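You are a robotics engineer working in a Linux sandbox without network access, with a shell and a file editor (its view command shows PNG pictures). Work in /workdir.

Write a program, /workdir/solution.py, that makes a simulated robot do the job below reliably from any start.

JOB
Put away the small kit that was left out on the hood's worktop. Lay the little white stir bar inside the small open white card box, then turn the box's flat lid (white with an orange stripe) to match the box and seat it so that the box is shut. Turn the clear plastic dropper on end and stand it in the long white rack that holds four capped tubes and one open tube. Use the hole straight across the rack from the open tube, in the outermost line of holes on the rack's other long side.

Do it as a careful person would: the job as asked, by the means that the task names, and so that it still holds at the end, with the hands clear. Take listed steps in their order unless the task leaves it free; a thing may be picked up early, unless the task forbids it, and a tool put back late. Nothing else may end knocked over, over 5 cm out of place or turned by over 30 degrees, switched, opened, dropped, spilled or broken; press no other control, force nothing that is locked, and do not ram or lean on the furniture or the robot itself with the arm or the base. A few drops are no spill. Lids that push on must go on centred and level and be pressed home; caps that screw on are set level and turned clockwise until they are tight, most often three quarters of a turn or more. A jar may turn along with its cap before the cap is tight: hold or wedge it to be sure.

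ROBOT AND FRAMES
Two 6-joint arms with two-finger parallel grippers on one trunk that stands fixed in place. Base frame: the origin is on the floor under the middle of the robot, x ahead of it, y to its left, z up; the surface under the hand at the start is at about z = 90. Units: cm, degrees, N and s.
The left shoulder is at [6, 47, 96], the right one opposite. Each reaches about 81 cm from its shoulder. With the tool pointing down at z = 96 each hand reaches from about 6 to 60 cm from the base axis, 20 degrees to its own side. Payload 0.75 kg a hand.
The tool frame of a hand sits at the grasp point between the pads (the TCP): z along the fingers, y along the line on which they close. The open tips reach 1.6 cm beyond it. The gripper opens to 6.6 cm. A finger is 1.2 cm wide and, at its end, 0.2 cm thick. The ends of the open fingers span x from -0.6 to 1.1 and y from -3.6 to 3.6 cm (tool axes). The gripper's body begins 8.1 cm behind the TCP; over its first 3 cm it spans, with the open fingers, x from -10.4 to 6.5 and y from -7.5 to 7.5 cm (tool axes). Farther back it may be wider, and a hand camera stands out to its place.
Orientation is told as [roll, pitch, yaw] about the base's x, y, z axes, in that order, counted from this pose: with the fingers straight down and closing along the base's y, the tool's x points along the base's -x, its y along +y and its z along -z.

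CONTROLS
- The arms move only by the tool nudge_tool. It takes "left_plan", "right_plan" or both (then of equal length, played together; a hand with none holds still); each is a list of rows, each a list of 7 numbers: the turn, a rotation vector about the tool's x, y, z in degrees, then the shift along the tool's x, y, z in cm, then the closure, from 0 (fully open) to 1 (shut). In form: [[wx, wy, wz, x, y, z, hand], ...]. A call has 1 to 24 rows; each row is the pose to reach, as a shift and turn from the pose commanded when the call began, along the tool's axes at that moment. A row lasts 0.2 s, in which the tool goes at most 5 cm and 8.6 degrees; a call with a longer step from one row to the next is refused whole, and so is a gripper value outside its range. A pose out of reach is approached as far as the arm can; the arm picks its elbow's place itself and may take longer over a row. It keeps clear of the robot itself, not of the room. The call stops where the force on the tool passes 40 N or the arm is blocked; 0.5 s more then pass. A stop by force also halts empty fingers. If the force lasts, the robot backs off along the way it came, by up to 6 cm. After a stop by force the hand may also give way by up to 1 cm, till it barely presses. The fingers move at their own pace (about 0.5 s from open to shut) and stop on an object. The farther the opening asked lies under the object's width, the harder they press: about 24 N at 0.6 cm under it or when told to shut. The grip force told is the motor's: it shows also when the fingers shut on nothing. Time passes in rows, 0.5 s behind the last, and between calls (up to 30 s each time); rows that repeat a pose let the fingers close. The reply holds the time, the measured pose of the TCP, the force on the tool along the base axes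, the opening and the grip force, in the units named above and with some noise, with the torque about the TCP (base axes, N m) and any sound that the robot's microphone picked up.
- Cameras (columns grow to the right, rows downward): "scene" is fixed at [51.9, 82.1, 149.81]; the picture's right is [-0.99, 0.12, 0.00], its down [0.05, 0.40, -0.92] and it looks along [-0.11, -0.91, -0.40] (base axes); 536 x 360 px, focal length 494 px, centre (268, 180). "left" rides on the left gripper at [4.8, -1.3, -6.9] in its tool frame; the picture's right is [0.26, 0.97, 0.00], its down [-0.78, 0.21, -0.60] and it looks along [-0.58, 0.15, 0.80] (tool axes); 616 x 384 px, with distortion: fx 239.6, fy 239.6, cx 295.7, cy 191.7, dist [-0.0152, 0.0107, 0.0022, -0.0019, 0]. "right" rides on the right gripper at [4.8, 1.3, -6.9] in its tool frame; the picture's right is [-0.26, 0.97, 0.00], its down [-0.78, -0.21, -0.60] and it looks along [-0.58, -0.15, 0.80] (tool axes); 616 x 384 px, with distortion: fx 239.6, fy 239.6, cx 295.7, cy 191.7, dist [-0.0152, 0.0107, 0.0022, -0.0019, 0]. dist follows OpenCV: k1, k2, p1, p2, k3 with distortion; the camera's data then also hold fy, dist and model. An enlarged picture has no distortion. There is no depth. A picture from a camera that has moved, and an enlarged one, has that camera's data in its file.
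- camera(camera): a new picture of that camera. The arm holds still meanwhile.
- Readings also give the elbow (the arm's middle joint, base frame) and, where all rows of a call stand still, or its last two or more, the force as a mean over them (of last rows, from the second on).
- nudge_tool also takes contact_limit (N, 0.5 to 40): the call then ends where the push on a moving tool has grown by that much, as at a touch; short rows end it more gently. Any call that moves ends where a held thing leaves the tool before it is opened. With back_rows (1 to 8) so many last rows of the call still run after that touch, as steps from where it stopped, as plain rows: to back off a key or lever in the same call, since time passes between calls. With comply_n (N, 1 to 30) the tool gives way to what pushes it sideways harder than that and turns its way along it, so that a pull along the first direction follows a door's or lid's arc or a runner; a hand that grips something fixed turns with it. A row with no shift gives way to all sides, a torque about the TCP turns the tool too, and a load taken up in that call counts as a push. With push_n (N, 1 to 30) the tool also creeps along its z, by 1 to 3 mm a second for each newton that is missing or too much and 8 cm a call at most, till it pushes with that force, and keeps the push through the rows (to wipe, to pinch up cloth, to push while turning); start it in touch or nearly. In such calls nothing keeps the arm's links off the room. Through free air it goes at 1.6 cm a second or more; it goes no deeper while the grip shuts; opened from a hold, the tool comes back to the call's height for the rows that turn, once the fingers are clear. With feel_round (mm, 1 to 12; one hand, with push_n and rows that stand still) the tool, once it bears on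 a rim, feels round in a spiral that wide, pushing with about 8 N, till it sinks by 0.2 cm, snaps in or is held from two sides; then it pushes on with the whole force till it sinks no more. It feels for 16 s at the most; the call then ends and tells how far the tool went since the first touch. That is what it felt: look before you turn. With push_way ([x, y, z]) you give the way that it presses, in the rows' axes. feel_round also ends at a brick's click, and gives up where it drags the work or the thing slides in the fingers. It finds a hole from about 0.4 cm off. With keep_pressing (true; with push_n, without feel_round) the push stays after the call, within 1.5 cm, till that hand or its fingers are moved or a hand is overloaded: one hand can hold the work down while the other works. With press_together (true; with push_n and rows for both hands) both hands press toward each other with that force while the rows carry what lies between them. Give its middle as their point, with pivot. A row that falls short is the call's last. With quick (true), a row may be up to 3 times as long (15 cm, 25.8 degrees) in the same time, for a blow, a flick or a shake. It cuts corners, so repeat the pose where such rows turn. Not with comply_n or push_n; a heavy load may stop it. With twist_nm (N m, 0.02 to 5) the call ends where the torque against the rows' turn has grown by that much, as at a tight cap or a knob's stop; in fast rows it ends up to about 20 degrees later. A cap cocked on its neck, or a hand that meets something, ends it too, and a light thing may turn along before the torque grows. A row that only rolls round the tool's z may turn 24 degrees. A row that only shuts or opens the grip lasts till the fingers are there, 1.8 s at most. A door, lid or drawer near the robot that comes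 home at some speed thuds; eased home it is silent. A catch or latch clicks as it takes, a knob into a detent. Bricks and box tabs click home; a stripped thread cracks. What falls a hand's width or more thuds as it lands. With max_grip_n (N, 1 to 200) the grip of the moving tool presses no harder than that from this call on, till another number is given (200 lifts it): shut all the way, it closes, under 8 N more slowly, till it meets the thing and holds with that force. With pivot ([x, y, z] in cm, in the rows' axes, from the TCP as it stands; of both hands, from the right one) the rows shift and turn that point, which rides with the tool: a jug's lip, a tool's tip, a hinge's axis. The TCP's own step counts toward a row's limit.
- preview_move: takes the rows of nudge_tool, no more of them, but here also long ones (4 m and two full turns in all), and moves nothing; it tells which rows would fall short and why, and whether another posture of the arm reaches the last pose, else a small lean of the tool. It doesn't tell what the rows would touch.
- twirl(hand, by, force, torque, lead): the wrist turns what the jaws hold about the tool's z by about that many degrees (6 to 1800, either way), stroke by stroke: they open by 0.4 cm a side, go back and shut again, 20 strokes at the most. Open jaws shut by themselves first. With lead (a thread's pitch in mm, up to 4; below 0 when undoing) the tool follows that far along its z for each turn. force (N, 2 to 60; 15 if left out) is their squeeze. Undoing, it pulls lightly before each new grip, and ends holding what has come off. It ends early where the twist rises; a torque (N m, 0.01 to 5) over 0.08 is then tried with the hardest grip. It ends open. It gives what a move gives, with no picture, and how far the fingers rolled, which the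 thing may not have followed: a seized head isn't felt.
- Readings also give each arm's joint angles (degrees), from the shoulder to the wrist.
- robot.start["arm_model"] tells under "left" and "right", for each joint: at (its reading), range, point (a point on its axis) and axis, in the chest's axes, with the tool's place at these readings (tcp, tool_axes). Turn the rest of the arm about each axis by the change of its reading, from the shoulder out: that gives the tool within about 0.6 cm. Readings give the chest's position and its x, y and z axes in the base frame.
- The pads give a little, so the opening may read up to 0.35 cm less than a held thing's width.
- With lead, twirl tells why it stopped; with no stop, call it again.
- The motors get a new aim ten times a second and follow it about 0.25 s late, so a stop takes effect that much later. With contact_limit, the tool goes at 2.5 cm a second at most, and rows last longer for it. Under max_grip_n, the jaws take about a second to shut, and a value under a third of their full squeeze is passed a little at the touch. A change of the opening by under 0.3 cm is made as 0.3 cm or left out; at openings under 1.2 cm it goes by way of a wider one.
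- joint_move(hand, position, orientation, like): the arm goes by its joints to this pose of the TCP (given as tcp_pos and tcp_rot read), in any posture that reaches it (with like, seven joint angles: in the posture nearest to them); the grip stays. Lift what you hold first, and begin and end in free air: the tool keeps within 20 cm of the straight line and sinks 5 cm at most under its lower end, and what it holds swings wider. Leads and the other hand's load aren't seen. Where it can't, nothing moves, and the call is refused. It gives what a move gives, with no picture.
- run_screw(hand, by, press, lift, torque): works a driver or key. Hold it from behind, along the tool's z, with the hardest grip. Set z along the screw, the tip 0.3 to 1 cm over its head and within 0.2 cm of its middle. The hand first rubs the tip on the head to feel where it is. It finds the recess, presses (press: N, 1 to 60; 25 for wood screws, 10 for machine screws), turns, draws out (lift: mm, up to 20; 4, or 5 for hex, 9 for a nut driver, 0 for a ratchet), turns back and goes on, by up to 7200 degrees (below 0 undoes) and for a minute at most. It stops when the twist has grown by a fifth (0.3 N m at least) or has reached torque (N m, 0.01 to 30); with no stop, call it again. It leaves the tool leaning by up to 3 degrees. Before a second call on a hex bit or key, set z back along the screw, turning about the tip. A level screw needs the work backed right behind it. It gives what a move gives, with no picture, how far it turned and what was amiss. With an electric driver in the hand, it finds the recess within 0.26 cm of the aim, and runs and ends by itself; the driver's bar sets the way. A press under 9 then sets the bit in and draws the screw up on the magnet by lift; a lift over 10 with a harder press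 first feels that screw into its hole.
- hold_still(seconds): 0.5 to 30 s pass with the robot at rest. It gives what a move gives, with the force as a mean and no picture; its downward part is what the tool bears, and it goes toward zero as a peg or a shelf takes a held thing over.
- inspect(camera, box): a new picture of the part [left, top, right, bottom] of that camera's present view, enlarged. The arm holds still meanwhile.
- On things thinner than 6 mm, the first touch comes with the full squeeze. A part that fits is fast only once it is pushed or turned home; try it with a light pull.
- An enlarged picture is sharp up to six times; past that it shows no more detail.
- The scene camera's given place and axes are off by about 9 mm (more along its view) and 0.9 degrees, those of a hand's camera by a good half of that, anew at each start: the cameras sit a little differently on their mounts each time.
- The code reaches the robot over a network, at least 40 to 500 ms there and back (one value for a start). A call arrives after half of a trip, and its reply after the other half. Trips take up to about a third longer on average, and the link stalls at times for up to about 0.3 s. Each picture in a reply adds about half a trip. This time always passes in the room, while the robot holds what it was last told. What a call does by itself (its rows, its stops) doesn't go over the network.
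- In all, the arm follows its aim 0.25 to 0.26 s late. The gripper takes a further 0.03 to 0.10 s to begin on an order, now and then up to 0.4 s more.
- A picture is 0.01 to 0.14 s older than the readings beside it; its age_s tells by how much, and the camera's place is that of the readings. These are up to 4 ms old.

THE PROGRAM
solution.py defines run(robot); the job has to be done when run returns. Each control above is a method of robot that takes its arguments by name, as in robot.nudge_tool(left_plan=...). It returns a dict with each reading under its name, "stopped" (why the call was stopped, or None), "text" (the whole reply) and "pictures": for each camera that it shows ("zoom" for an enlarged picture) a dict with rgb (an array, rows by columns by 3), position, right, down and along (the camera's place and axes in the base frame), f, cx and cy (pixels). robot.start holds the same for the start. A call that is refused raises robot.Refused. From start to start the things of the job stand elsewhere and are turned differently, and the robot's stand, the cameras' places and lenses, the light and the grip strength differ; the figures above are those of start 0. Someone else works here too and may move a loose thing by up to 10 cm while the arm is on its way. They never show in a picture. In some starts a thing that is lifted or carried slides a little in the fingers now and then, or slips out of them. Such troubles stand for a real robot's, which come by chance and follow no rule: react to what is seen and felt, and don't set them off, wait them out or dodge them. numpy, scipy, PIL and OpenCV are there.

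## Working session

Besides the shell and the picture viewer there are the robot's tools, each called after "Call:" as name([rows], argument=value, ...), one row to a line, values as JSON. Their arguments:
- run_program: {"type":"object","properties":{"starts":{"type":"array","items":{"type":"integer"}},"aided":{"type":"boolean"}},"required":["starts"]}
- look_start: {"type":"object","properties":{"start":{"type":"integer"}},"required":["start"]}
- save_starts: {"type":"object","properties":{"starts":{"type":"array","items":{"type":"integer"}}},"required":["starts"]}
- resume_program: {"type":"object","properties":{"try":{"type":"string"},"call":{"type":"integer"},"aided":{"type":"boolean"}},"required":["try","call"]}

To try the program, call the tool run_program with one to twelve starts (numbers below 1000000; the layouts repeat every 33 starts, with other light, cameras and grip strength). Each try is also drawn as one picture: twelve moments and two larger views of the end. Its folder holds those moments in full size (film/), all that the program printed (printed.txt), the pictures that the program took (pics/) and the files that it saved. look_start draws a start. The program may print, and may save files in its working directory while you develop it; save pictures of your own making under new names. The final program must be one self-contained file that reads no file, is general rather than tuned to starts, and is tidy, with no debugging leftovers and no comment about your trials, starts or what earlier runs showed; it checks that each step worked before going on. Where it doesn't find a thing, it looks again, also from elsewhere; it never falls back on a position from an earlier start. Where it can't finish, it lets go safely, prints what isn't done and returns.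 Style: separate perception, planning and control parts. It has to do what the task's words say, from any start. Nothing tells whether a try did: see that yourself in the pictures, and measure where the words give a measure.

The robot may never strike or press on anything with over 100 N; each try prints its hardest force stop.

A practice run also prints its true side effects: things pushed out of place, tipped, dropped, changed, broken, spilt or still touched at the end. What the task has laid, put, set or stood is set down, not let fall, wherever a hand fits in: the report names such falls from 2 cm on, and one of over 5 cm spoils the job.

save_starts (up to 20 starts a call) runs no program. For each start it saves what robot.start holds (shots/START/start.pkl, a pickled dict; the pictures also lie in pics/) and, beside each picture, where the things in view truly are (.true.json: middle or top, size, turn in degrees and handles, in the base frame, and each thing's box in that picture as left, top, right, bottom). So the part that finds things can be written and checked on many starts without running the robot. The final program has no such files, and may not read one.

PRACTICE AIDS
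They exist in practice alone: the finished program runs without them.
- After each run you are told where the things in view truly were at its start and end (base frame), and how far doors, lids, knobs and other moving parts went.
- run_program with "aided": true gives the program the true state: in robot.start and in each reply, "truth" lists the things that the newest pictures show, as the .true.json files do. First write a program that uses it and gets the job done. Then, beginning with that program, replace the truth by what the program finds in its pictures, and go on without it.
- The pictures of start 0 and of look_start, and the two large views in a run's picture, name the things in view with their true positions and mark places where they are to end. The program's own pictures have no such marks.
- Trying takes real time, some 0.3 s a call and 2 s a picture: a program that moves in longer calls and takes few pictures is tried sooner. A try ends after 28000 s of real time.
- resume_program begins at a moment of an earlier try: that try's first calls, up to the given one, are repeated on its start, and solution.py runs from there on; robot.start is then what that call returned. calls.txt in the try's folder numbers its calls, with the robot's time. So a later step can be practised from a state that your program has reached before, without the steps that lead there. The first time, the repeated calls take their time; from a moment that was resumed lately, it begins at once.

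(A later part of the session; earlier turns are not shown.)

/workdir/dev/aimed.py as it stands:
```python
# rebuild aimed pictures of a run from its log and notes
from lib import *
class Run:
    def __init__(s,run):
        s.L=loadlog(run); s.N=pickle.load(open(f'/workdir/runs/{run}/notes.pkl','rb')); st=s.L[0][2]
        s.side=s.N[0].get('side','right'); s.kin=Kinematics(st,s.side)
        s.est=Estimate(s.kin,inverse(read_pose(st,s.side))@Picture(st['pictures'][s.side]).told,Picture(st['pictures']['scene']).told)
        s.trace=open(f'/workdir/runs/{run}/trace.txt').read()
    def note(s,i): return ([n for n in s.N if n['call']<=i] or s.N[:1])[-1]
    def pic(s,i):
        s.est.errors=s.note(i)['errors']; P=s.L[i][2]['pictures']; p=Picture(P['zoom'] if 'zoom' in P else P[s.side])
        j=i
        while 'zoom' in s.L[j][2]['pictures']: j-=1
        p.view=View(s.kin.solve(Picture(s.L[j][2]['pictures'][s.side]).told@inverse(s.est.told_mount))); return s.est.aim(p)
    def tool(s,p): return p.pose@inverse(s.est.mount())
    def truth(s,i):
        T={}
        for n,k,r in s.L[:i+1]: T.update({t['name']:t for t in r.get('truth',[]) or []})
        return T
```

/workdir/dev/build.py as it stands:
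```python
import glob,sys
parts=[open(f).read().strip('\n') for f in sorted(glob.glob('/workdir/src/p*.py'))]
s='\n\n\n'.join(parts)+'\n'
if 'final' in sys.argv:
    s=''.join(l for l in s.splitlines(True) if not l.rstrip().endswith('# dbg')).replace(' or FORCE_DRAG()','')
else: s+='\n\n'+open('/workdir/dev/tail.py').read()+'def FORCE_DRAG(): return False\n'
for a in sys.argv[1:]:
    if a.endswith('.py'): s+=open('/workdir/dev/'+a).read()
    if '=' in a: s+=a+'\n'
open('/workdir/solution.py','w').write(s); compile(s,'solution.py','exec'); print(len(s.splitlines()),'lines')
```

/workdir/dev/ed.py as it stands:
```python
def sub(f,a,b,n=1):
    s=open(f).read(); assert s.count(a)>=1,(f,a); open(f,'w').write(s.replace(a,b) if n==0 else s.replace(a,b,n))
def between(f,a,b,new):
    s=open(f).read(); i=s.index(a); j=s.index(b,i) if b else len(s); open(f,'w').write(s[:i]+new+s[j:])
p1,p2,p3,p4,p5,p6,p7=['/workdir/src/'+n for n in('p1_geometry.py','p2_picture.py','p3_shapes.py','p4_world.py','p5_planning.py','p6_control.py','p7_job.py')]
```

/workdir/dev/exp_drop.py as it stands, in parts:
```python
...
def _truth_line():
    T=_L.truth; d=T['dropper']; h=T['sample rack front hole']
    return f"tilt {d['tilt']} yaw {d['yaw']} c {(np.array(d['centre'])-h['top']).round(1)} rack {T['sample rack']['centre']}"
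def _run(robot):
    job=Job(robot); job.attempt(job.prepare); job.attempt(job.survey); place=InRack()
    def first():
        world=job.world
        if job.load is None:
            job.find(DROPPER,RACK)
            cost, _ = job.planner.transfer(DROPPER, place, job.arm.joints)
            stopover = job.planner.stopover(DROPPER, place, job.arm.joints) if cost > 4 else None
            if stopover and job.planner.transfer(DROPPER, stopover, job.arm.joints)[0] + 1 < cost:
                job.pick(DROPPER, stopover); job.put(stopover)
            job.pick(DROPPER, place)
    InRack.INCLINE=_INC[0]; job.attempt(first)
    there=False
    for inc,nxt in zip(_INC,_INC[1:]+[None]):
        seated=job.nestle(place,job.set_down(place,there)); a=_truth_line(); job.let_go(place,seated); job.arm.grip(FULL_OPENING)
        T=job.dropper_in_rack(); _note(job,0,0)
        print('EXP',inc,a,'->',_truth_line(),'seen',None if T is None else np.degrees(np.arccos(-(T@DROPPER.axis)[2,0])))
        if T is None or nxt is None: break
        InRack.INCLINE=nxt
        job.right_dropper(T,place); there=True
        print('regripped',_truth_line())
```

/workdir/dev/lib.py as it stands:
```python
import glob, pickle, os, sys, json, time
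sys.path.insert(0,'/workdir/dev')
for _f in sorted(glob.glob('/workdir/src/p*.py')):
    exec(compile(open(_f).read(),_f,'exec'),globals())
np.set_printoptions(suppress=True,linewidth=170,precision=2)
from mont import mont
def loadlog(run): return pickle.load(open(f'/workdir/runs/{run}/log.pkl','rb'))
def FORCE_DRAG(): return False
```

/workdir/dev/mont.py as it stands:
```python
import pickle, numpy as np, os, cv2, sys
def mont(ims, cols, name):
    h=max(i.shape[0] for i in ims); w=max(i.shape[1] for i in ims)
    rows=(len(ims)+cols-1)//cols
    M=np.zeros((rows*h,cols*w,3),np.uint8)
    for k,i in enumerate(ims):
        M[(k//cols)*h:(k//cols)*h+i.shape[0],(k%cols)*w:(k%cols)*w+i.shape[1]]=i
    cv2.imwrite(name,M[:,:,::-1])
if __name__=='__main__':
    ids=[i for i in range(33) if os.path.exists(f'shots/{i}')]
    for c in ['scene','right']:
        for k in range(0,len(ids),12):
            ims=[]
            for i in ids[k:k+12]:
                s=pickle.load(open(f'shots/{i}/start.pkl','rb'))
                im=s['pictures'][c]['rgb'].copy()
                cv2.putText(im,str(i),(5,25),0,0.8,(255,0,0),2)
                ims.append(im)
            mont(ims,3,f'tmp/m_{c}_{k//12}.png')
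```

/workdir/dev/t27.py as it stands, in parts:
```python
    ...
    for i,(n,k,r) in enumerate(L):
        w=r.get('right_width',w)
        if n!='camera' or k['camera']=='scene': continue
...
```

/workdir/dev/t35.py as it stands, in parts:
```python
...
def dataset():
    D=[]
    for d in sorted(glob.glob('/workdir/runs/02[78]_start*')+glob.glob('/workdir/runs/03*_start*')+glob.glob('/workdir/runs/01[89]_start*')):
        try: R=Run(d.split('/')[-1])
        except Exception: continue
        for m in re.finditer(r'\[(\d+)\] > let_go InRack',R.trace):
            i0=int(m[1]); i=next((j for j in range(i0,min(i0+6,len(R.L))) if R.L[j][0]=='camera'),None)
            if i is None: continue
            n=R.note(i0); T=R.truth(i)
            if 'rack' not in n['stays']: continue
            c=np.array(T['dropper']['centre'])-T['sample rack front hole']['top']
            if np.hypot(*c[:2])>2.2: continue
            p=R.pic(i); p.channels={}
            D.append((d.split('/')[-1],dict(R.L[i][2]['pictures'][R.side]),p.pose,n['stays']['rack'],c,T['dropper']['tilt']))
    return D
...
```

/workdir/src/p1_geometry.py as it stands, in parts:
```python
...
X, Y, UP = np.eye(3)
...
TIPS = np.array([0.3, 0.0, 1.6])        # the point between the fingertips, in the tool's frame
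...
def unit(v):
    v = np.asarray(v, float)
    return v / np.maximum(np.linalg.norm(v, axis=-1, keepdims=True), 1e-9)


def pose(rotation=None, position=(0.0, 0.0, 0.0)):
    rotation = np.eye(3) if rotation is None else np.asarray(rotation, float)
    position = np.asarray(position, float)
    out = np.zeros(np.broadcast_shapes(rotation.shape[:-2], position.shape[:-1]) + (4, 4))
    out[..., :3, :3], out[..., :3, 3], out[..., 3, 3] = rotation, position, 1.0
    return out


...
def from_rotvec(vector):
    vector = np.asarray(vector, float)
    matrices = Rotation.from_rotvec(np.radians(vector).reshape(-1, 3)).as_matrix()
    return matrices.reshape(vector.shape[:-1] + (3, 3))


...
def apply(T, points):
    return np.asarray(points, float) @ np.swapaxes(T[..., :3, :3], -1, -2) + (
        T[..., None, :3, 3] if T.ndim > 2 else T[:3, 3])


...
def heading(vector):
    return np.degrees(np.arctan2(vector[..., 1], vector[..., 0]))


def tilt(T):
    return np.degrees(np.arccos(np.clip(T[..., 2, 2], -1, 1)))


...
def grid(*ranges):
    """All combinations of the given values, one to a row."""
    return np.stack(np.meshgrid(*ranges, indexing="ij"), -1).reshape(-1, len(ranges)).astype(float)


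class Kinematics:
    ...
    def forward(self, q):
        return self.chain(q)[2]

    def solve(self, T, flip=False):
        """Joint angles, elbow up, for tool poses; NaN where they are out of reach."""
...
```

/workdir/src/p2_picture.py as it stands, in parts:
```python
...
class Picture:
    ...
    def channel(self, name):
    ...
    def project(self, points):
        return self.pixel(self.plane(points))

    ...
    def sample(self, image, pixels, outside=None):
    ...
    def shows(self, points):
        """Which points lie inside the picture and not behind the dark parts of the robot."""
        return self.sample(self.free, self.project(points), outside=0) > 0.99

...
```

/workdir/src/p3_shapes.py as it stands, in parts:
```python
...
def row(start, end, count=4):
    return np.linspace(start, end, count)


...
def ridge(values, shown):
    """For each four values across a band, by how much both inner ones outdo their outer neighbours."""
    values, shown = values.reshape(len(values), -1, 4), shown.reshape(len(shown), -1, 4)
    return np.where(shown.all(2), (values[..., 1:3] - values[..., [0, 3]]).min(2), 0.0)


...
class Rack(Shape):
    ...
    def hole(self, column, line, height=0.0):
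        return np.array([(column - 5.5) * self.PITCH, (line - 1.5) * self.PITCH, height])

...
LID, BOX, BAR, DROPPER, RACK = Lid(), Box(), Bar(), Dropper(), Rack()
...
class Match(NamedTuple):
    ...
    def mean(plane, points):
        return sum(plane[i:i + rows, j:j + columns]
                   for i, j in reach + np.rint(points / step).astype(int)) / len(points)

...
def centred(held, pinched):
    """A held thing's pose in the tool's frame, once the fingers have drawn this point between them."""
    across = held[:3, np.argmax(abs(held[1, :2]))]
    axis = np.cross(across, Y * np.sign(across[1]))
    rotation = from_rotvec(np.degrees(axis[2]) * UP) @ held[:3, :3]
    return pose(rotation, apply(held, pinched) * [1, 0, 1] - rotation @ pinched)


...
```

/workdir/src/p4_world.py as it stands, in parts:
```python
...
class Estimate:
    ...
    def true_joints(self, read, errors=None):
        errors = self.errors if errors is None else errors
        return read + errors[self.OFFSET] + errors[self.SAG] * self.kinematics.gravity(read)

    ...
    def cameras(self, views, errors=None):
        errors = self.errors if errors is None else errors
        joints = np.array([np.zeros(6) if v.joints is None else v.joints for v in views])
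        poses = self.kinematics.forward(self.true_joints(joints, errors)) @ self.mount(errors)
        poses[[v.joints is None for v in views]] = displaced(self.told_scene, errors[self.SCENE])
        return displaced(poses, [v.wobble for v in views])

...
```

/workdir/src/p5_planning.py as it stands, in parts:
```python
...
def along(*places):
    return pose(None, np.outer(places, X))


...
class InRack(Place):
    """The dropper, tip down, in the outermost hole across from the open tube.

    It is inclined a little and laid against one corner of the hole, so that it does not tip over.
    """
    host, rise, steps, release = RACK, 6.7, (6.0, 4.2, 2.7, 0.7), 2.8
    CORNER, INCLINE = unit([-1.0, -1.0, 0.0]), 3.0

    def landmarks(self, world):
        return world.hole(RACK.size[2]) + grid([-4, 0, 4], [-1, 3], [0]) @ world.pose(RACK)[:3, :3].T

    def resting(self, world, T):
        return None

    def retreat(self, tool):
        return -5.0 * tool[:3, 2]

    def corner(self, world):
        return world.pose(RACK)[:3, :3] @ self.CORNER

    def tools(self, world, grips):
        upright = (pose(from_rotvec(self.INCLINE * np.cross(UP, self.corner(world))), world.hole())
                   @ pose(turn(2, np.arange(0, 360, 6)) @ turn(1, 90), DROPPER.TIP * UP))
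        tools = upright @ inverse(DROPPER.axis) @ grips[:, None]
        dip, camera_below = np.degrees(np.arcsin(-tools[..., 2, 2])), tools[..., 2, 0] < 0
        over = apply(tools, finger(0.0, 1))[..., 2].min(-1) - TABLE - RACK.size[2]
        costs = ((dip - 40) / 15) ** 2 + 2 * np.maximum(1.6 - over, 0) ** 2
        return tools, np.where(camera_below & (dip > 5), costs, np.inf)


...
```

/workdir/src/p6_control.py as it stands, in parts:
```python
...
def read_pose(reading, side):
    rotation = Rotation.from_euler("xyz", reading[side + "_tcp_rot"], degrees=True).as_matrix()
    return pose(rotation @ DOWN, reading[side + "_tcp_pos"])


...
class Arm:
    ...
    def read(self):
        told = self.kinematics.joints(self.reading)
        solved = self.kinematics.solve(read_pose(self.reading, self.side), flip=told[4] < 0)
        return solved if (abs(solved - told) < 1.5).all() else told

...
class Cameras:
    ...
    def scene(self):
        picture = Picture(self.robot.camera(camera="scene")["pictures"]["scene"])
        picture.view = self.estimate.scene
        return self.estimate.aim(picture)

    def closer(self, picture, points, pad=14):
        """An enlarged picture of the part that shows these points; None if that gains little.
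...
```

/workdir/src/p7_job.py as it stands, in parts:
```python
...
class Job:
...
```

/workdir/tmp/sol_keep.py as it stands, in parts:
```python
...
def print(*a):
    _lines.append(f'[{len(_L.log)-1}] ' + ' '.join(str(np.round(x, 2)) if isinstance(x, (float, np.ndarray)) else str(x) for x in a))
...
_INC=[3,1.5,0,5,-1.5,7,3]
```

View /workdir/tmp/a.png

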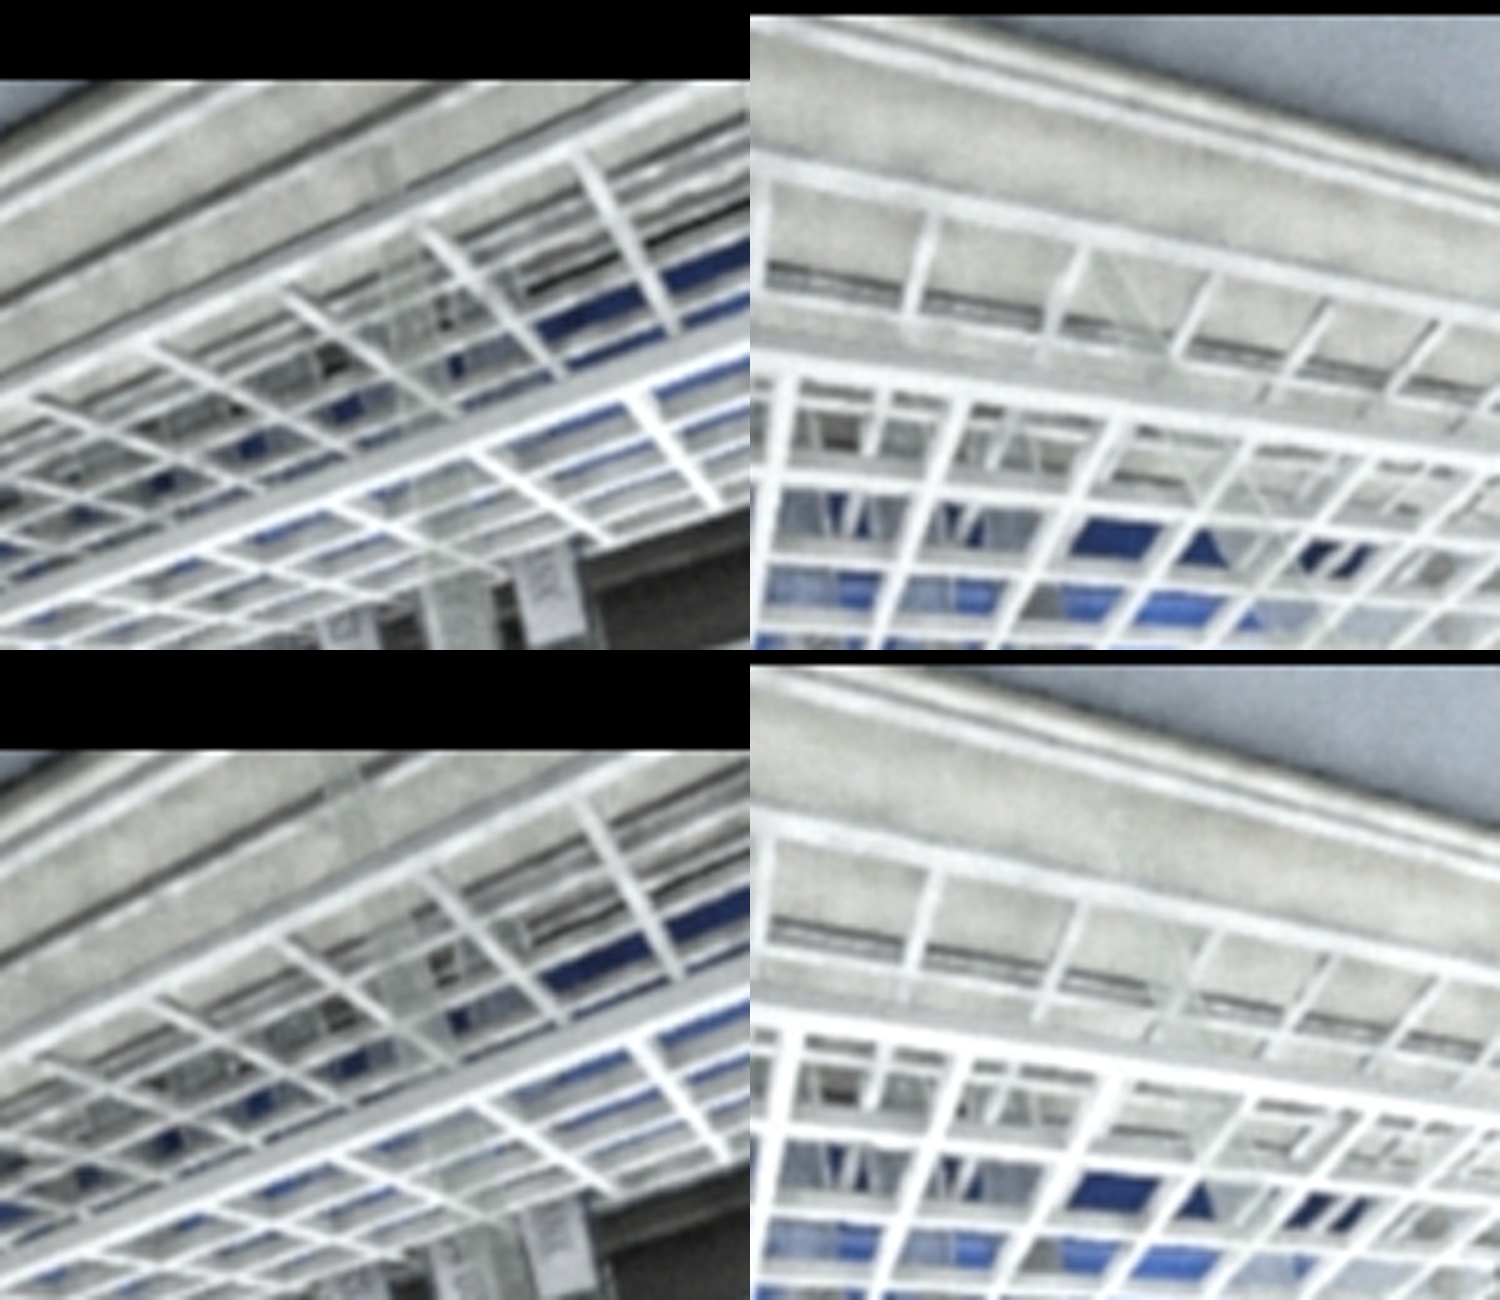

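```bash
cd /workdir && cat > dev/rel.py <<'EOF'
from aimed import *
import re,glob,os,sys
rows=[]
for run in sorted(sum([glob.glob(f'/workdir/runs/{a}_start*') for a in sys.argv[1:]],[])):
    run=os.path.basename(run)
    try: R=Run(run)
    except Exception: continue
    for c in [int(m) for m in re.findall(r'\[(\d+)\] > let_go InRack',R.trace)]:
        T=R.truth(c)
        if 'dropper' not in T: continue
        h=np.array(T['sample rack front hole']['top']); a=T['dropper']; e=min(c+7,len(R.L)-1); b=R.truth(e)['dropper']; b1=R.truth(c+1)['dropper']
        ca,cb,c1=np.array(a['centre'])-h,np.array(b['centre'])-h,np.array(b1['centre'])-h
        R.est.errors=R.note(c)['errors']; tl=lambda i:R.kin.forward(R.est.true_joints(R.kin.solve(read_pose(R.L[i][2],R.side))))
        t0,t1=tl(c),tl(c+1); hb=apply(R.note(c)['stays']['rack'],RACK.hole(6,0,0.5))
        bad=cb[2]<7.55
        rows.append((bad,f"{run[1:].replace('_start','/'):7s} {c:3d} pre {ca.round(1)} y{a['yaw']:5.0f} t{a['tilt']:3d} post {cb.round(1)} y{b['yaw']:5.0f} t{b['tilt']:3d} {'late' if bad and c1[2]>7.55 else ''} tips {(apply(t0,TIPS)-hb).round(2)} dip {np.degrees(np.arcsin(-t0[2,2])):.0f} hd {heading(t0[:,2]):.0f} d {(t1-t0)[:3,3].round(2)} w{R.L[c][2][R.side+'_width']}"))
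for bad in (True,False):
    print('BAD' if bad else 'GOOD',sum(r[0]==bad for r in rows))
    for r in rows:
        if r[0]==bad: print(r[1])
EOF
dev/x /workdir/dev/rel.py 038 039 040
```

```text
BAD 13
38/58   198 pre [-0.7  0.6  7.7] y  -66 t 91 post [-1.5  0.8  7.3] y  -21 t107  tips [-0.23  0.62  6.66] dip 23 hd 5 d [-0.03 -0.03 -0.29] w0.61
39/35   202 pre [-0.7  0.6  7.7] y  -79 t 90 post [-1.5  0.5  7.3] y  -17 t107  tips [-0.3   0.61  6.28] dip 36 hd 10 d [-0.03  0.   -0.2 ] w0.63
39/36   177 pre [-0.5  0.5  7.7] y  -77 t 90 post [-1.5  0.3  7.3] y   -7 t107  tips [-0.29  0.68  7.47] dip 36 hd 10 d [0.01 0.01 0.01] w0.64
40/50   217 pre [-0.5  0.6  7.7] y  -83 t 90 post [-1.5  0.9  7.2] y  -25 t108  tips [-0.26  0.62  7.56] dip 35 hd -13 d [-0.06  0.02 -0.21] w0.65
40/51   219 pre [-0.4  1.6  7.8] y  129 t 85 post [1.1 0.7 7.1] y  135 t 65 late tips [-0.52  0.69  9.94] dip 31 hd 29 d [ 0.03 -0.09 -0.19] w0.65
40/51   258 pre [-0.6  2.2  7.7] y  -50 t 94 post [-1.5  2.4  7.2] y  -25 t109  tips [0.14 0.75 6.74] dip 24 hd 11 d [-0.01  0.14 -0.23] w0.61
40/51   297 pre [-0.8  2.3  7.9] y  -10 t 92 post [-1.4  3.3  6.9] y  -49 t112 late tips [0.07 0.96 7.61] dip 30 hd 23 d [-0.01 -0.02 -0.12] w0.65
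40/51   342 pre [-0.6  2.6  7.7] y  -23 t 93 post [-1.4  2.3  7.3] y    1 t106  tips [0.19 0.94 7.17] dip 30 hd 22 d [-0.06 -0.07 -0.25] w0.63
40/51   383 pre [-0.8  2.3  7.7] y  -73 t 91 post [-1.4  3.2  6.9] y  -51 t107 late tips [0.13 0.9  7.32] dip 30 hd 23 d [-0.14 -0.04 -0.6 ] w0.65
40/52   176 pre [-0.7  0.6  7.7] y  -67 t 90 post [-1.5  0.9  7.2] y  -32 t103 late tips [-0.28  0.74  7.46] dip 36 hd 11 d [ 0.01 -0.01  0.03] w0.62
40/55   213 pre [-0.5  0.6  8.1] y -120 t 85 post [1.2 0.7 7.4] y -159 t 68  tips [-0.48  0.96 10.04] dip 31 hd 30 d [ 0.   -0.01 -0.11] w0.68
40/56   196 pre [-0.6  0.6  7.7] y  -66 t 90 post [-1.5  0.6  7.3] y  -12 t106  tips [-0.19  0.73  6.38] dip 18 hd 11 d [ 0.   -0.   -0.01] w0.61
40/59   213 pre [-0.5  0.6  7.7] y  -87 t 90 post [-1.5  0.8  7.3] y  -19 t107  tips [-0.28  0.6   6.29] dip 35 hd -3 d [0.   0.02 0.02] w0.62
GOOD 26
38/27   260 pre [-0.6  0.7  7.7] y  -87 t 89 post [-0.8  0.7  7.7] y  -57 t 91  tips [-0.29  0.81  7.32] dip 30 hd 16 d [-0.07  0.02 -0.19] w0.65
38/34   170 pre [-0.6  0.6  7.7] y  -82 t 90 post [-0.8  0.6  7.7] y  -57 t 91  tips [-0.29  0.69  7.49] dip 30 hd 10 d [-0.04  0.03 -0.44] w0.65
38/38   262 pre [-0.5  0.5  7.7] y  -79 t 87 post [-0.9  0.5  7.7] y  -52 t 89  tips [-0.25  0.86  7.49] dip 31 hd 28 d [0.02 0.   0.05] w0.68
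38/40   181 pre [-0.6  0.5  7.7] y  -90 t 90 post [-0.8  0.6  7.7] y  -70 t 90  tips [-0.35  0.66  7.26] dip 37 hd 10 d [-0.03  0.06 -0.25] w0.65
38/44   202 pre [-0.7  0.7  7.7] y -102 t 90 post [-0.8  0.7  7.7] y  -92 t 90  tips [-0.38  0.7   8.  ] dip 34 hd -14 d [-0.18 -0.06 -0.41] w0.65
38/58   236 pre [-0.8  0.6  7.7] y  -69 t 91 post [-0.8  0.7  7.7] y  -67 t 91  tips [-0.05  0.73  7.07] dip 36 hd 10 d [-0.01  0.   -0.36] w0.64
38/6    195 pre [-0.6  0.6  7.7] y  -97 t 90 post [-0.7  0.7  7.7] y  -83 t 90  tips [-0.28  0.64  7.62] dip 36 hd -2 d [-0.03  0.08 -0.27] w0.66
39/33   201 pre [-0.6  0.5  7.7] y -104 t 88 post [-0.7  0.5  7.7] y  -85 t 88  tips [-0.3   0.7   8.07] dip 36 hd 10 d [-0.05  0.01 -0.17] w0.63
39/35   239 pre [-0.7  0.6  7.7] y  -91 t 90 post [-0.8  0.6  7.7] y  -60 t 91  tips [-0.05  0.64  7.01] dip 35 hd -2 d [-0.15  0.   -0.34] w0.63
39/36   211 pre [-0.6  0.5  7.8] y -141 t 88 post [-0.7  0.7  7.7] y -118 t 88  tips [0.1  0.54 6.98] dip 35 hd -1 d [0.   0.01 0.  ] w0.64
39/37   199 pre [-0.6  0.5  7.7] y  -99 t 87 post [-0.7  0.5  7.7] y  -77 t 88  tips [-0.42  0.83  7.59] dip 31 hd 27 d [ 0.06 -0.04  0.02] w0.63
39/39   243 pre [-0.5  0.7  7.7] y -103 t 89 post [-0.8  0.7  7.7] y  -58 t 92  tips [-0.26  0.67  7.55] dip 35 hd -2 d [ 0.01  0.04 -0.44] w0.65
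39/42   214 pre [-0.6  0.5  7.7] y  -96 t 89 post [-0.8  0.5  7.7] y  -63 t 90  tips [-0.42  0.76  8.41] dip 31 hd 29 d [-0.01  0.01 -0.04] w0.63
39/45   215 pre [-0.7  0.5  7.8] y  -93 t 88 post [-0.7  0.4  7.8] y  -92 t 88  tips [-0.37  0.67  6.44] dip 30 hd 18 d [ 0.04  0.04 -0.39] w0.62
39/47   180 pre [-0.6  0.5  7.7] y  -83 t 89 post [-0.8  0.5  7.7] y  -56 t 90  tips [-0.37  0.91  8.61] dip 31 hd 29 d [ 0.   -0.04 -0.03] w0.65
40/35   179 pre [-0.6  0.6  7.7] y  -80 t 90 post [-0.8  0.6  7.7] y  -38 t 92  tips [-0.3   0.58  6.24] dip 36 hd 5 d [-0.06 -0.08 -0.25] w0.63
40/45   202 pre [-0.6  0.5  7.7] y  -83 t 88 post [-0.7  0.5  7.7] y  -77 t 88  tips [-0.4   0.68  6.51] dip 30 hd 18 d [ 0.07 -0.05 -0.27] w0.59
40/48   224 pre [-0.7  0.5  7.7] y  -75 t 89 post [-0.8  0.5  7.7] y  -60 t 90  tips [-0.38  0.68  7.57] dip 30 hd 9 d [ 0.03 -0.02  0.04] w0.65
40/49   176 pre [-0.8  0.6  7.7] y  -74 t 91 post [-0.8  0.7  7.7] y  -76 t 91  tips [-0.37  0.49  7.5 ] dip 30 hd -13 d [-0.01  0.05 -0.04] w0.65
40/50   253 pre [-0.7  0.7  7.7] y  -65 t 91 post [-0.9  0.7  7.7] y  -35 t 92  tips [0.18 0.7  7.42] dip 35 hd -1 d [-0.05 -0.07 -0.19] w0.65
40/52   215 pre [-0.5  0.6  7.7] y -136 t 87 post [-0.5  0.6  7.8] y -133 t 86  tips [-0.    0.69  6.76] dip 35 hd -1 d [-0.01 -0.03  0.03] w0.62
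40/53   176 pre [-0.7  0.7  7.7] y  -83 t 90 post [-0.8  0.7  7.7] y  -63 t 91  tips [-0.32  0.6   7.7 ] dip 29 hd -11 d [-0.02 -0.   -0.04] w0.63
40/54   207 pre [-0.6  0.5  7.7] y  -84 t 90 post [-0.8  0.6  7.7] y  -49 t 92  tips [-0.21  0.66  6.4 ] dip 31 hd 28 d [ 0.02 -0.   -0.  ] w0.66
40/55   250 pre [-0.6  0.5  8. ] y -102 t 87 post [-0.7  0.6  7.7] y  -90 t 87  tips [0.22 0.86 6.48] dip 12 hd 18 d [-0.03 -0.03 -0.11] w0.65
40/56   235 pre [-0.7  0.4  7.7] y  -83 t 90 post [-0.8  0.7  7.7] y  -78 t 90  tips [0.12 0.88 7.47] dip 35 hd 16 d [-0.   -0.01  0.02] w0.65
40/59   253 pre [-0.7  0.6  7.7] y  -98 t 90 post [-0.7  0.7  7.7] y  -87 t 90  tips [0.1  0.63 7.07] dip 35 hd -1 d [0.01 0.01 0.01] w0.62
```

```bash
cd /workdir && cat > /tmp/t.py <<'EOF'
from aimed import *
R=Run('040_start51'); last={}
for i,(n,k,r) in enumerate(R.L):
    for t in r.get('truth',[]) or []:
        if t['name'] in('sample rack','sample rack front hole'):
            c=np.r_[t.get('centre',t.get('top')),t['yaw']]
            if t['name'] not in last or abs(c-last[t['name']]).max()>0.25: print(i,n,t['name'],c, r.get('right_tcp_pos'), r.get('right_force')); last[t['name']]=c
for N in R.N:
    if 'rack' in N['stays'] and N['call']>150: print(N['call'],apply(N['stays']['rack'],RACK.hole(6,0,0.5)).round(2),end='; ')
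EOF
dev/x /tmp/t.py; cut -c1-160 runs/040_start51/trace.txt | awk -F'[][]' '$2>=120 && $2<=230'
```

```text
0 start sample rack front hole [ 65.2  -6.5  90.5 -92. ] [31.04, -72.96, 111.05] [-0.1, -0.4, -0.5]
7 nudge_tool sample rack [ 68.1  -5.7  92.6 -92. ] [38.48, -9.78, 111.69] [-12.8, -13.5, -12.4]
195 nudge_tool sample rack front hole [ 65.2  -6.6  90.5 -91. ] [63.82, -6.1, 105.13] [23.7, 20.2, 4.2]
195 nudge_tool sample rack [ 68.1  -5.7  92.6 -91. ] [63.82, -6.1, 105.13] [23.7, 20.2, 4.2]
206 nudge_tool sample rack front hole [ 65.2  -6.9  90.5 -91. ] [63.78, -6.13, 102.31] [3.5, 4.0, 6.8]
206 nudge_tool sample rack [ 68.   -6.   92.6 -91. ] [63.78, -6.13, 102.31] [3.5, 4.0, 6.8]
214 nudge_tool sample rack front hole [ 65.2  -7.2  90.5 -90. ] [63.78, -6.14, 101.72] [-2.2, -2.6, -7.8]
214 nudge_tool sample rack [ 68.   -6.2  92.6 -90. ] [63.78, -6.14, 101.72] [-2.2, -2.6, -7.8]
217 nudge_tool sample rack front hole [ 64.9  -7.2  90.5 -90. ] [63.44, -5.83, 101.57] [14.7, 11.7, 3.7]
239 nudge_tool sample rack front hole [ 65.   -7.6  90.5 -89. ] [65.03, -6.43, 97.68] [3.3, 2.4, 4.0]
239 nudge_tool sample rack [ 67.8  -6.6  92.6 -89. ] [65.03, -6.43, 97.68] [3.3, 2.4, 4.0]
241 nudge_tool sample rack front hole [ 65.2  -7.6  90.5 -90. ] [64.28, -5.55, 98.71] [21.3, 20.2, -1.4]
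241 nudge_tool sample rack [ 68.   -6.6  92.6 -90. ] [64.28, -5.55, 98.71] [21.3, 20.2, -1.4]
242 nudge_tool sample rack [ 68.1  -6.9  92.6 -90. ] [63.91, -5.31, 99.07] [11.6, 11.5, 0.6]
245 nudge_tool sample rack front hole [ 65.4  -7.9  90.5 -90. ] [63.98, -5.33, 99.33] [18.2, 19.6, -2.7]
277 nudge_tool sample rack [ 68.4  -7.1  92.6 -90. ] [63.59, -5.08, 98.7] [-1.4, -0.4, -6.3]
319 nudge_tool sample rack front hole [ 65.3  -8.3  90.5 -90. ] [62.92, -4.06, 98.05] [6.4, 5.1, 0.2]
319 nudge_tool sample rack [ 68.2  -7.4  92.6 -90. ] [62.92, -4.06, 98.05] [6.4, 5.1, 0.2]
320 nudge_tool sample rack front hole [ 65.3  -8.4  90.5 -91. ] [63.45, -4.91, 98.45] [5.6, 6.8, -4.6]
320 nudge_tool sample rack [ 68.2  -7.5  92.6 -91. ] [63.45, -4.91, 98.45] [5.6, 6.8, -4.6]
154 [64.77 -5.81 90.5 ]; 168 [64.78 -5.8  90.5 ]; 171 [64.79 -5.8  90.5 ]; 181 [64.79 -5.8  90.5 ]; 183 [64.79 -5.8  90.5 ]; 185 [64.78 -5.8  90.5 ]; 186 [64.78 -5.8  90.5 ]; 188 [64.78 -5.8  90.5 ]; [124] Trying again: a move was cut short (stopped in row 2 (right hand): the held thing left the tool; the commanded pose is now the measured one).
[126] Trying again: the lid has left the fingers.
[126]   world.lose lid
[128] travel 2
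[131] travel 2
[133] fallen 0.85 [36.78 -2.47 92.82] 0.55
[133]   world.put lid [36.78 -2.47 92.7 ] -111.69
[133] > pick lid OnBox
[133] travel 2
[136]   observe lid True missing []
[137] travel 2
[140]   observe lid True missing []
[150] touch 0.03 [-0.04 -0.02 -0.03  0.01  0.13 -0.08]
[152] width 4.12
[154] held [-0.15 -0.06 -0.02  0.13 -0.58 -0.73] [15.82 11.07 14.82 10.55 14.84]
[154] > set_down OnBox bool
[156] above [-0.01 -0.02 -0.54  0.05  0.21 -0.13]
[160] touch -0.12 [-0.06 -0.2   0.12 -0.54  0.32  0.03]
[160] > press_home ndarray
[161] pressed [-0.18 -0.33  0.01 -1.43  1.14 -0.18] True
[162] > let_go OnBox ndarray
[164]   world.put lid [37.02 -1.89 92.7 ] -111.48
[165] > pick dropper InRack
[166] travel 2
[168]   observe dropper True missing []
[169] travel 2
[171]   observe dropper True missing []
[178] touch 0.27 [-0.05 -0.08 -0.27 -0.17  0.36 -0.13]
[179] width 0.65
[181] held [-0.    0.11  0.    0.   -0.    0.38] [0.13 0.13]
[181] > set_down InRack
[181] travel low
[185]   observe rack True missing []
[185] travel low
[188]   observe rack False missing []
[209] above [-0.01  0.03 -0.73  0.03  0.05  0.13]
[212] touch 0.13 [-0.15 -0.12 -0.13 -0.3   0.48 -0.25]
[216] nestled [-0.06  0.04 -0.47  0.12 -0.03 -0.09]
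[219] > let_go InRack ndarray
[223] travel 2
[225] travel 2
[227] standing 0.4000113 [-0.11  0.5 ] [ 18.17 -17.03]
[227] Trying again: the dropper does not stand upright in its hole.
[229] travel 2
```

```bash
cd /workdir && cat > /tmp/t.py <<'EOF'
from aimed import *
from mont import mont
R=Run('040_start51')
H=R.note(181)['load'][1]
for i in list(range(176,197))+[200,206,209]:
    n,k,r=R.L[i]
    if n!='nudge_tool': continue
    R.est.errors=R.note(i)['errors']; T=R.kin.forward(R.est.true_joints(R.kin.solve(read_pose(r,'right')))); D=T@H
    d=R.truth(i)['dropper']
    print(i,'true',d['centre'],d['yaw'],d['tilt'],'bel',apply(D,0.65*UP).round(1),round(heading(D[:,0])),round(tilt(D)),'tip',apply(D,DROPPER.lead).round(2),r['right_width'])
ims=[]
for i in (168,171,181,185,188):
    i=max(j for j in range(i+1) if R.L[j][0]=='camera')
    p=R.pic(i); im=R.L[i][2]['pictures']['right']['rgb'].copy(); N=R.note(i+1)
    D=R.tool(p)@H if i>179 else N['stays']['dropper']
    for q in p.project(apply(D@DROPPER.axis,np.outer(np.linspace(-7.7,7.7,12),X))): cv2.circle(im,tuple(int(v) for v in q),1,(255,0,0),-1)
    for q in p.project(apply(N['stays']['rack'],RACK.hole(6,0,5.2)+grid([-.95,.95],[-.95,.95],[0]))): cv2.circle(im,tuple(int(v) for v in q),2,(0,255,0),-1)
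    cv2.putText(im,str(i),(5,20),0,0.7,(255,255,0),2); ims.append(im)
mont(ims,3,'/workdir/tmp/a.png')
EOF
dev/x /tmp/t.py
```

```text
176 true [54.8, 4.6, 90.7] 100.0 0 bel [53.8  5.1 91. ] 110 7 tip [51.25 12.35 90.01] 1.73
177 true [54.8, 4.6, 90.7] 100.0 0 bel [53.8  5.1 91. ] 110 7 tip [51.26 12.36 90.02] 1.75
178 true [54.8, 4.6, 90.7] 100.0 0 bel [53.9  5.3 91. ] 110 7 tip [51.4  12.5  90.03] 1.77
179 true [54.8, 4.6, 90.7] 100.0 0 bel [54.   5.3 90.8] 110 7 tip [51.44 12.54 89.84] 0.65
180 true [53.5, 4.1, 93.2] 100.0 1 bel [52.6  4.8 93.3] 110 7 tip [50.02 12.03 92.22] 0.65
182 true [55.7, 0.0, 102.0] 132.0 61 bel [ 55.    0.5 102. ] 145 66 tip [52.53  2.35 94.91] 0.65
183 true [58.7, -0.2, 106.1] 127.0 85 bel [ 58.2   0.3 106.1] -86 90 tip [58.53  0.02 98.41] 0.65
186 true [64.8, -6.1, 105.1] 124.0 85 bel [ 64.3  -5.5 105.2] -82 90 tip [64.72 -5.76 97.47] 0.65
189 true [65.0, -6.2, 104.6] 123.0 86 bel [ 64.5  -5.7 104.7] -75 90 tip [64.89 -5.96 97.03] 0.65
190 true [64.9, -6.0, 104.2] 124.0 85 bel [ 64.4  -5.4 104.3] -78 90 tip [64.78 -5.69 96.56] 0.65
191 true [65.0, -6.2, 104.0] 123.0 86 bel [ 64.5  -5.7 104.1] -73 91 tip [65.   -5.99 96.46] 0.65
192 true [64.8, -6.1, 104.2] 127.0 85 bel [ 64.3  -5.6 104.3] -87 90 tip [64.69 -5.89 96.62] 0.65
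193 true [64.9, -6.0, 104.4] 123.0 86 bel [ 64.4  -5.5 104.5] -75 90 tip [64.84 -5.76 96.81] 0.65
194 true [64.9, -6.0, 104.4] 123.0 86 bel [ 64.4  -5.5 104.5] -75 90 tip [64.83 -5.76 96.78] 0.65
195 true [64.9, -6.0, 102.0] 125.0 85 bel [ 64.4  -5.4 102.1] -83 90 tip [64.78 -5.71 94.42] 0.65
196 true [64.8, -5.9, 102.4] 126.0 85 bel [ 64.3  -5.4 102.5] -85 90 tip [64.72 -5.71 94.82] 0.65
200 true [64.9, -6.0, 101.0] 123.0 86 bel [ 64.4  -5.5 101. ] -75 90 tip [64.88 -5.77 93.34] 0.65
206 true [64.9, -6.0, 99.2] 123.0 86 bel [64.4 -5.5 99.3] -75 90 tip [64.85 -5.75 91.61] 0.65
209 true [64.8, -6.0, 98.8] 124.0 85 bel [64.4 -5.5 98.9] -80 90 tip [64.79 -5.83 91.23] 0.65
```

View /workdir/tmp/a.png

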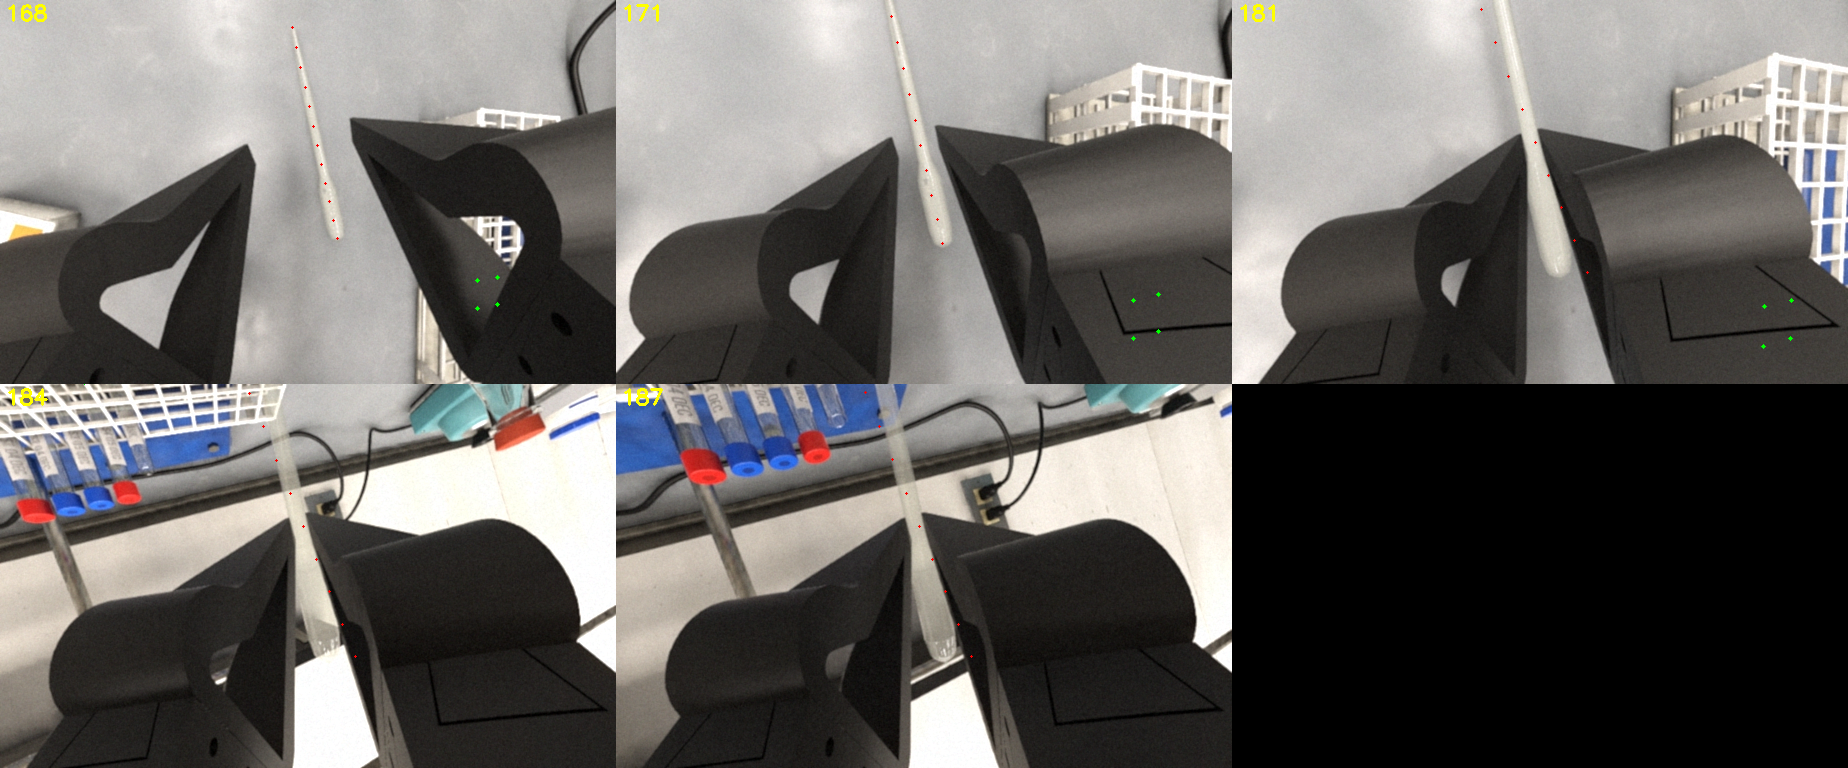

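```bash
cd /workdir && cat > /tmp/t.py <<'EOF'
from ed import *
sub(p3,'''    across = held[:3, np.argmax(abs(held[1, :2]))]
    axis = np.cross(across, Y * np.sign(across[1]))
    rotation = from_rotvec(np.degrees(axis[2]) * UP) @ held[:3, :3]
''','''    along = held[:3, np.argmin(abs(held[1, :2]))]
    rotation = from_rotvec(np.degrees(along[1]) * np.cross(Y, along)) @ held[:3, :3]
''')
EOF
dev/x /tmp/t.py; python dev/build.py; cat > /tmp/t2.py <<'EOF'
from aimed import *
import re,glob,os,builtins
import lib
def votes(pictures,mouth,depth=4.7):
    options = grid([-0.5, 0, 0.5], [-0.5, 0, 0.5], [0], row(-0.54, 0.54, 37), row(-0.54, 0.54, 37), [1])
    through, up = np.hsplit(options[np.hypot(*options[:, 3:5].T) < 0.56], 2)
    tips, up = mouth + through - depth * up, unit(up)
    stations = np.r_[row(7.3, 10.3), row(12.0, 14.4)]
    offsets = np.where(stations[:, None] < 11, [-0.65, -0.15, 0.15, 0.65], [-0.9, -0.4, 0.4, 0.9])
    axis, v = tips[:, None] + stations[:, None] * up[:, None], 0.0
    for picture in pictures:
        points = axis[:, :, None] + offsets[..., None] * unit(np.cross(up, picture.eye - tips))[:, None, None]
        excess = ridge(picture.sample(picture.channel("lime"), picture.project(points)), picture.shows(points))
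        v = v + np.mean(excess / (abs(excess) + 6), axis=1) / len(pictures)
    return v.max()
for run in sorted(glob.glob('/workdir/runs/0[34][09]_start*'))[-20:]:
    run=os.path.basename(run); R=Run(run)
    for c in [int(m) for m in re.findall(r'\[(\d+)\] standing',R.trace)][::2]:
        idx=[i for i in range(c+1) if R.L[i][0]=='camera'][-2:]; P=[R.pic(i) for i in idx]; T=R.note(c)['stays']['rack']
        V=np.array([[votes(P,apply(T,RACK.hole(col,line,5.2))) for col in (5,6,7)] for line in (0,1)])
        print(run,c,V.ravel().round(2),'' if V.argmax()==1 else '<<')
EOF
dev/x /tmp/t2.py
```

```text
2506 lines
039_start33 209 [0.3  0.34 0.17 0.32 0.25 0.21] 
039_start35 210 [0.24 0.34 0.21 0.26 0.34 0.2 ] 
039_start35 247 [0.37 0.42 0.24 0.38 0.27 0.22] 
039_start36 185 [0.15 0.42 0.17 0.2  0.35 0.29] 
039_start36 219 [0.34 0.53 0.13 0.34 0.4  0.2 ] 
039_start37 207 [0.41 0.51 0.13 0.27 0.35 0.22] 
039_start39 251 [0.35 0.4  0.17 0.34 0.27 0.22] 
039_start42 222 [0.39 0.45 0.2  0.32 0.42 0.19] 
039_start45 223 [0.24 0.38 0.21 0.26 0.4  0.19] <<
039_start47 188 [0.31 0.44 0.19 0.3  0.38 0.19] 
040_start35 187 [0.37 0.44 0.23 0.41 0.26 0.24] 
040_start45 210 [0.33 0.51 0.17 0.31 0.34 0.16] 
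040_start48 232 [0.29 0.4  0.19 0.27 0.31 0.18] 
040_start49 184 [0.3  0.39 0.18 0.29 0.27 0.2 ] 
040_start50 225 [0.25 0.38 0.22 0.27 0.34 0.23] 
040_start50 261 [0.22 0.35 0.19 0.32 0.35 0.25] 
040_start51 227 [0.31 0.4  0.27 0.36 0.36 0.22] 
040_start51 266 [0.36 0.53 0.2  0.28 0.34 0.26] 
040_start51 305 [0.4  0.41 0.2  0.25 0.23 0.19] 
040_start51 350 [0.29 0.49 0.17 0.29 0.35 0.17] 
040_start51 391 [0.34 0.38 0.14 0.15 0.26 0.21] 
040_start52 184 [0.2  0.29 0.13 0.18 0.25 0.21] 
040_start52 223 [0.25 0.26 0.12 0.18 0.23 0.17] 
040_start53 184 [0.38 0.46 0.19 0.39 0.34 0.22] 
040_start54 215 [0.35 0.5  0.16 0.23 0.4  0.16] 
040_start55 221 [0.21 0.49 0.17 0.32 0.41 0.19] 
040_start55 258 [0.28 0.42 0.22 0.33 0.39 0.17] 
040_start56 204 [0.29 0.41 0.2  0.18 0.28 0.21] 
040_start56 243 [0.37 0.49 0.2  0.3  0.34 0.22] 
040_start59 221 [0.3  0.42 0.18 0.2  0.26 0.21] 
040_start59 261 [0.35 0.31 0.24 0.36 0.27 0.21] <<
```

```bash
cd /workdir && cat > /tmp/t.py <<'EOF'
from ed import *
sub(p5,'''    It is inclined a little and laid against one corner of the hole, so that it does not tip over.
''','''    It is laid into one corner of the hole and inclined a little, the way that the fingers open,
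    so that it comes to rest without a jolt that would make its tip skid.
''')
sub(p5,"CORNER, INCLINE = unit([-1.0, -1.0, 0.0]), 3.0","CORNER, INCLINE = unit([-1.0, -1.0, 0.0]), np.array([-2.7, -0.5, 0.0])")
sub(p5,"from_rotvec(self.INCLINE * np.cross(UP, self.corner(world)))","from_rotvec(np.cross(UP, world.pose(RACK)[:3, :3] @ self.INCLINE))")
EOF
dev/x /tmp/t.py; python - <<'EOF'
s=open('/workdir/dev/exp_drop.py').read()
s=s.replace("InRack.INCLINE=_INC[0]","InRack.INCLINE=np.r_[_INC[0],0]").replace("InRack.INCLINE=nxt","InRack.INCLINE=np.r_[nxt,0]")
s=s.replace("print('EXP',","print('exp',")
s+='''
_np=Job.near_to_place
def _np2(job,place):
    g=_np(job,place)
    if place.host is RACK:
        p=job.cameras.scene(); job.cameras.closer(p,job.world.hole(0)+grid([-5,5],[0],[2,22]),pad=4)
    return g
Job.near_to_place=_np2
'''
open('/workdir/dev/exp_drop.py','w').write(s)
EOF
python dev/build.py exp_drop.py "_INC=[(-2.7,-0.5),(-2.7,-0.5),(-2.7,0.5),(-2.7,-0.5),(-2.7,0.5),(-4,-0.5),(-1.5,-0.5),(-4,0.5)]"
```

```text
2541 lines
```

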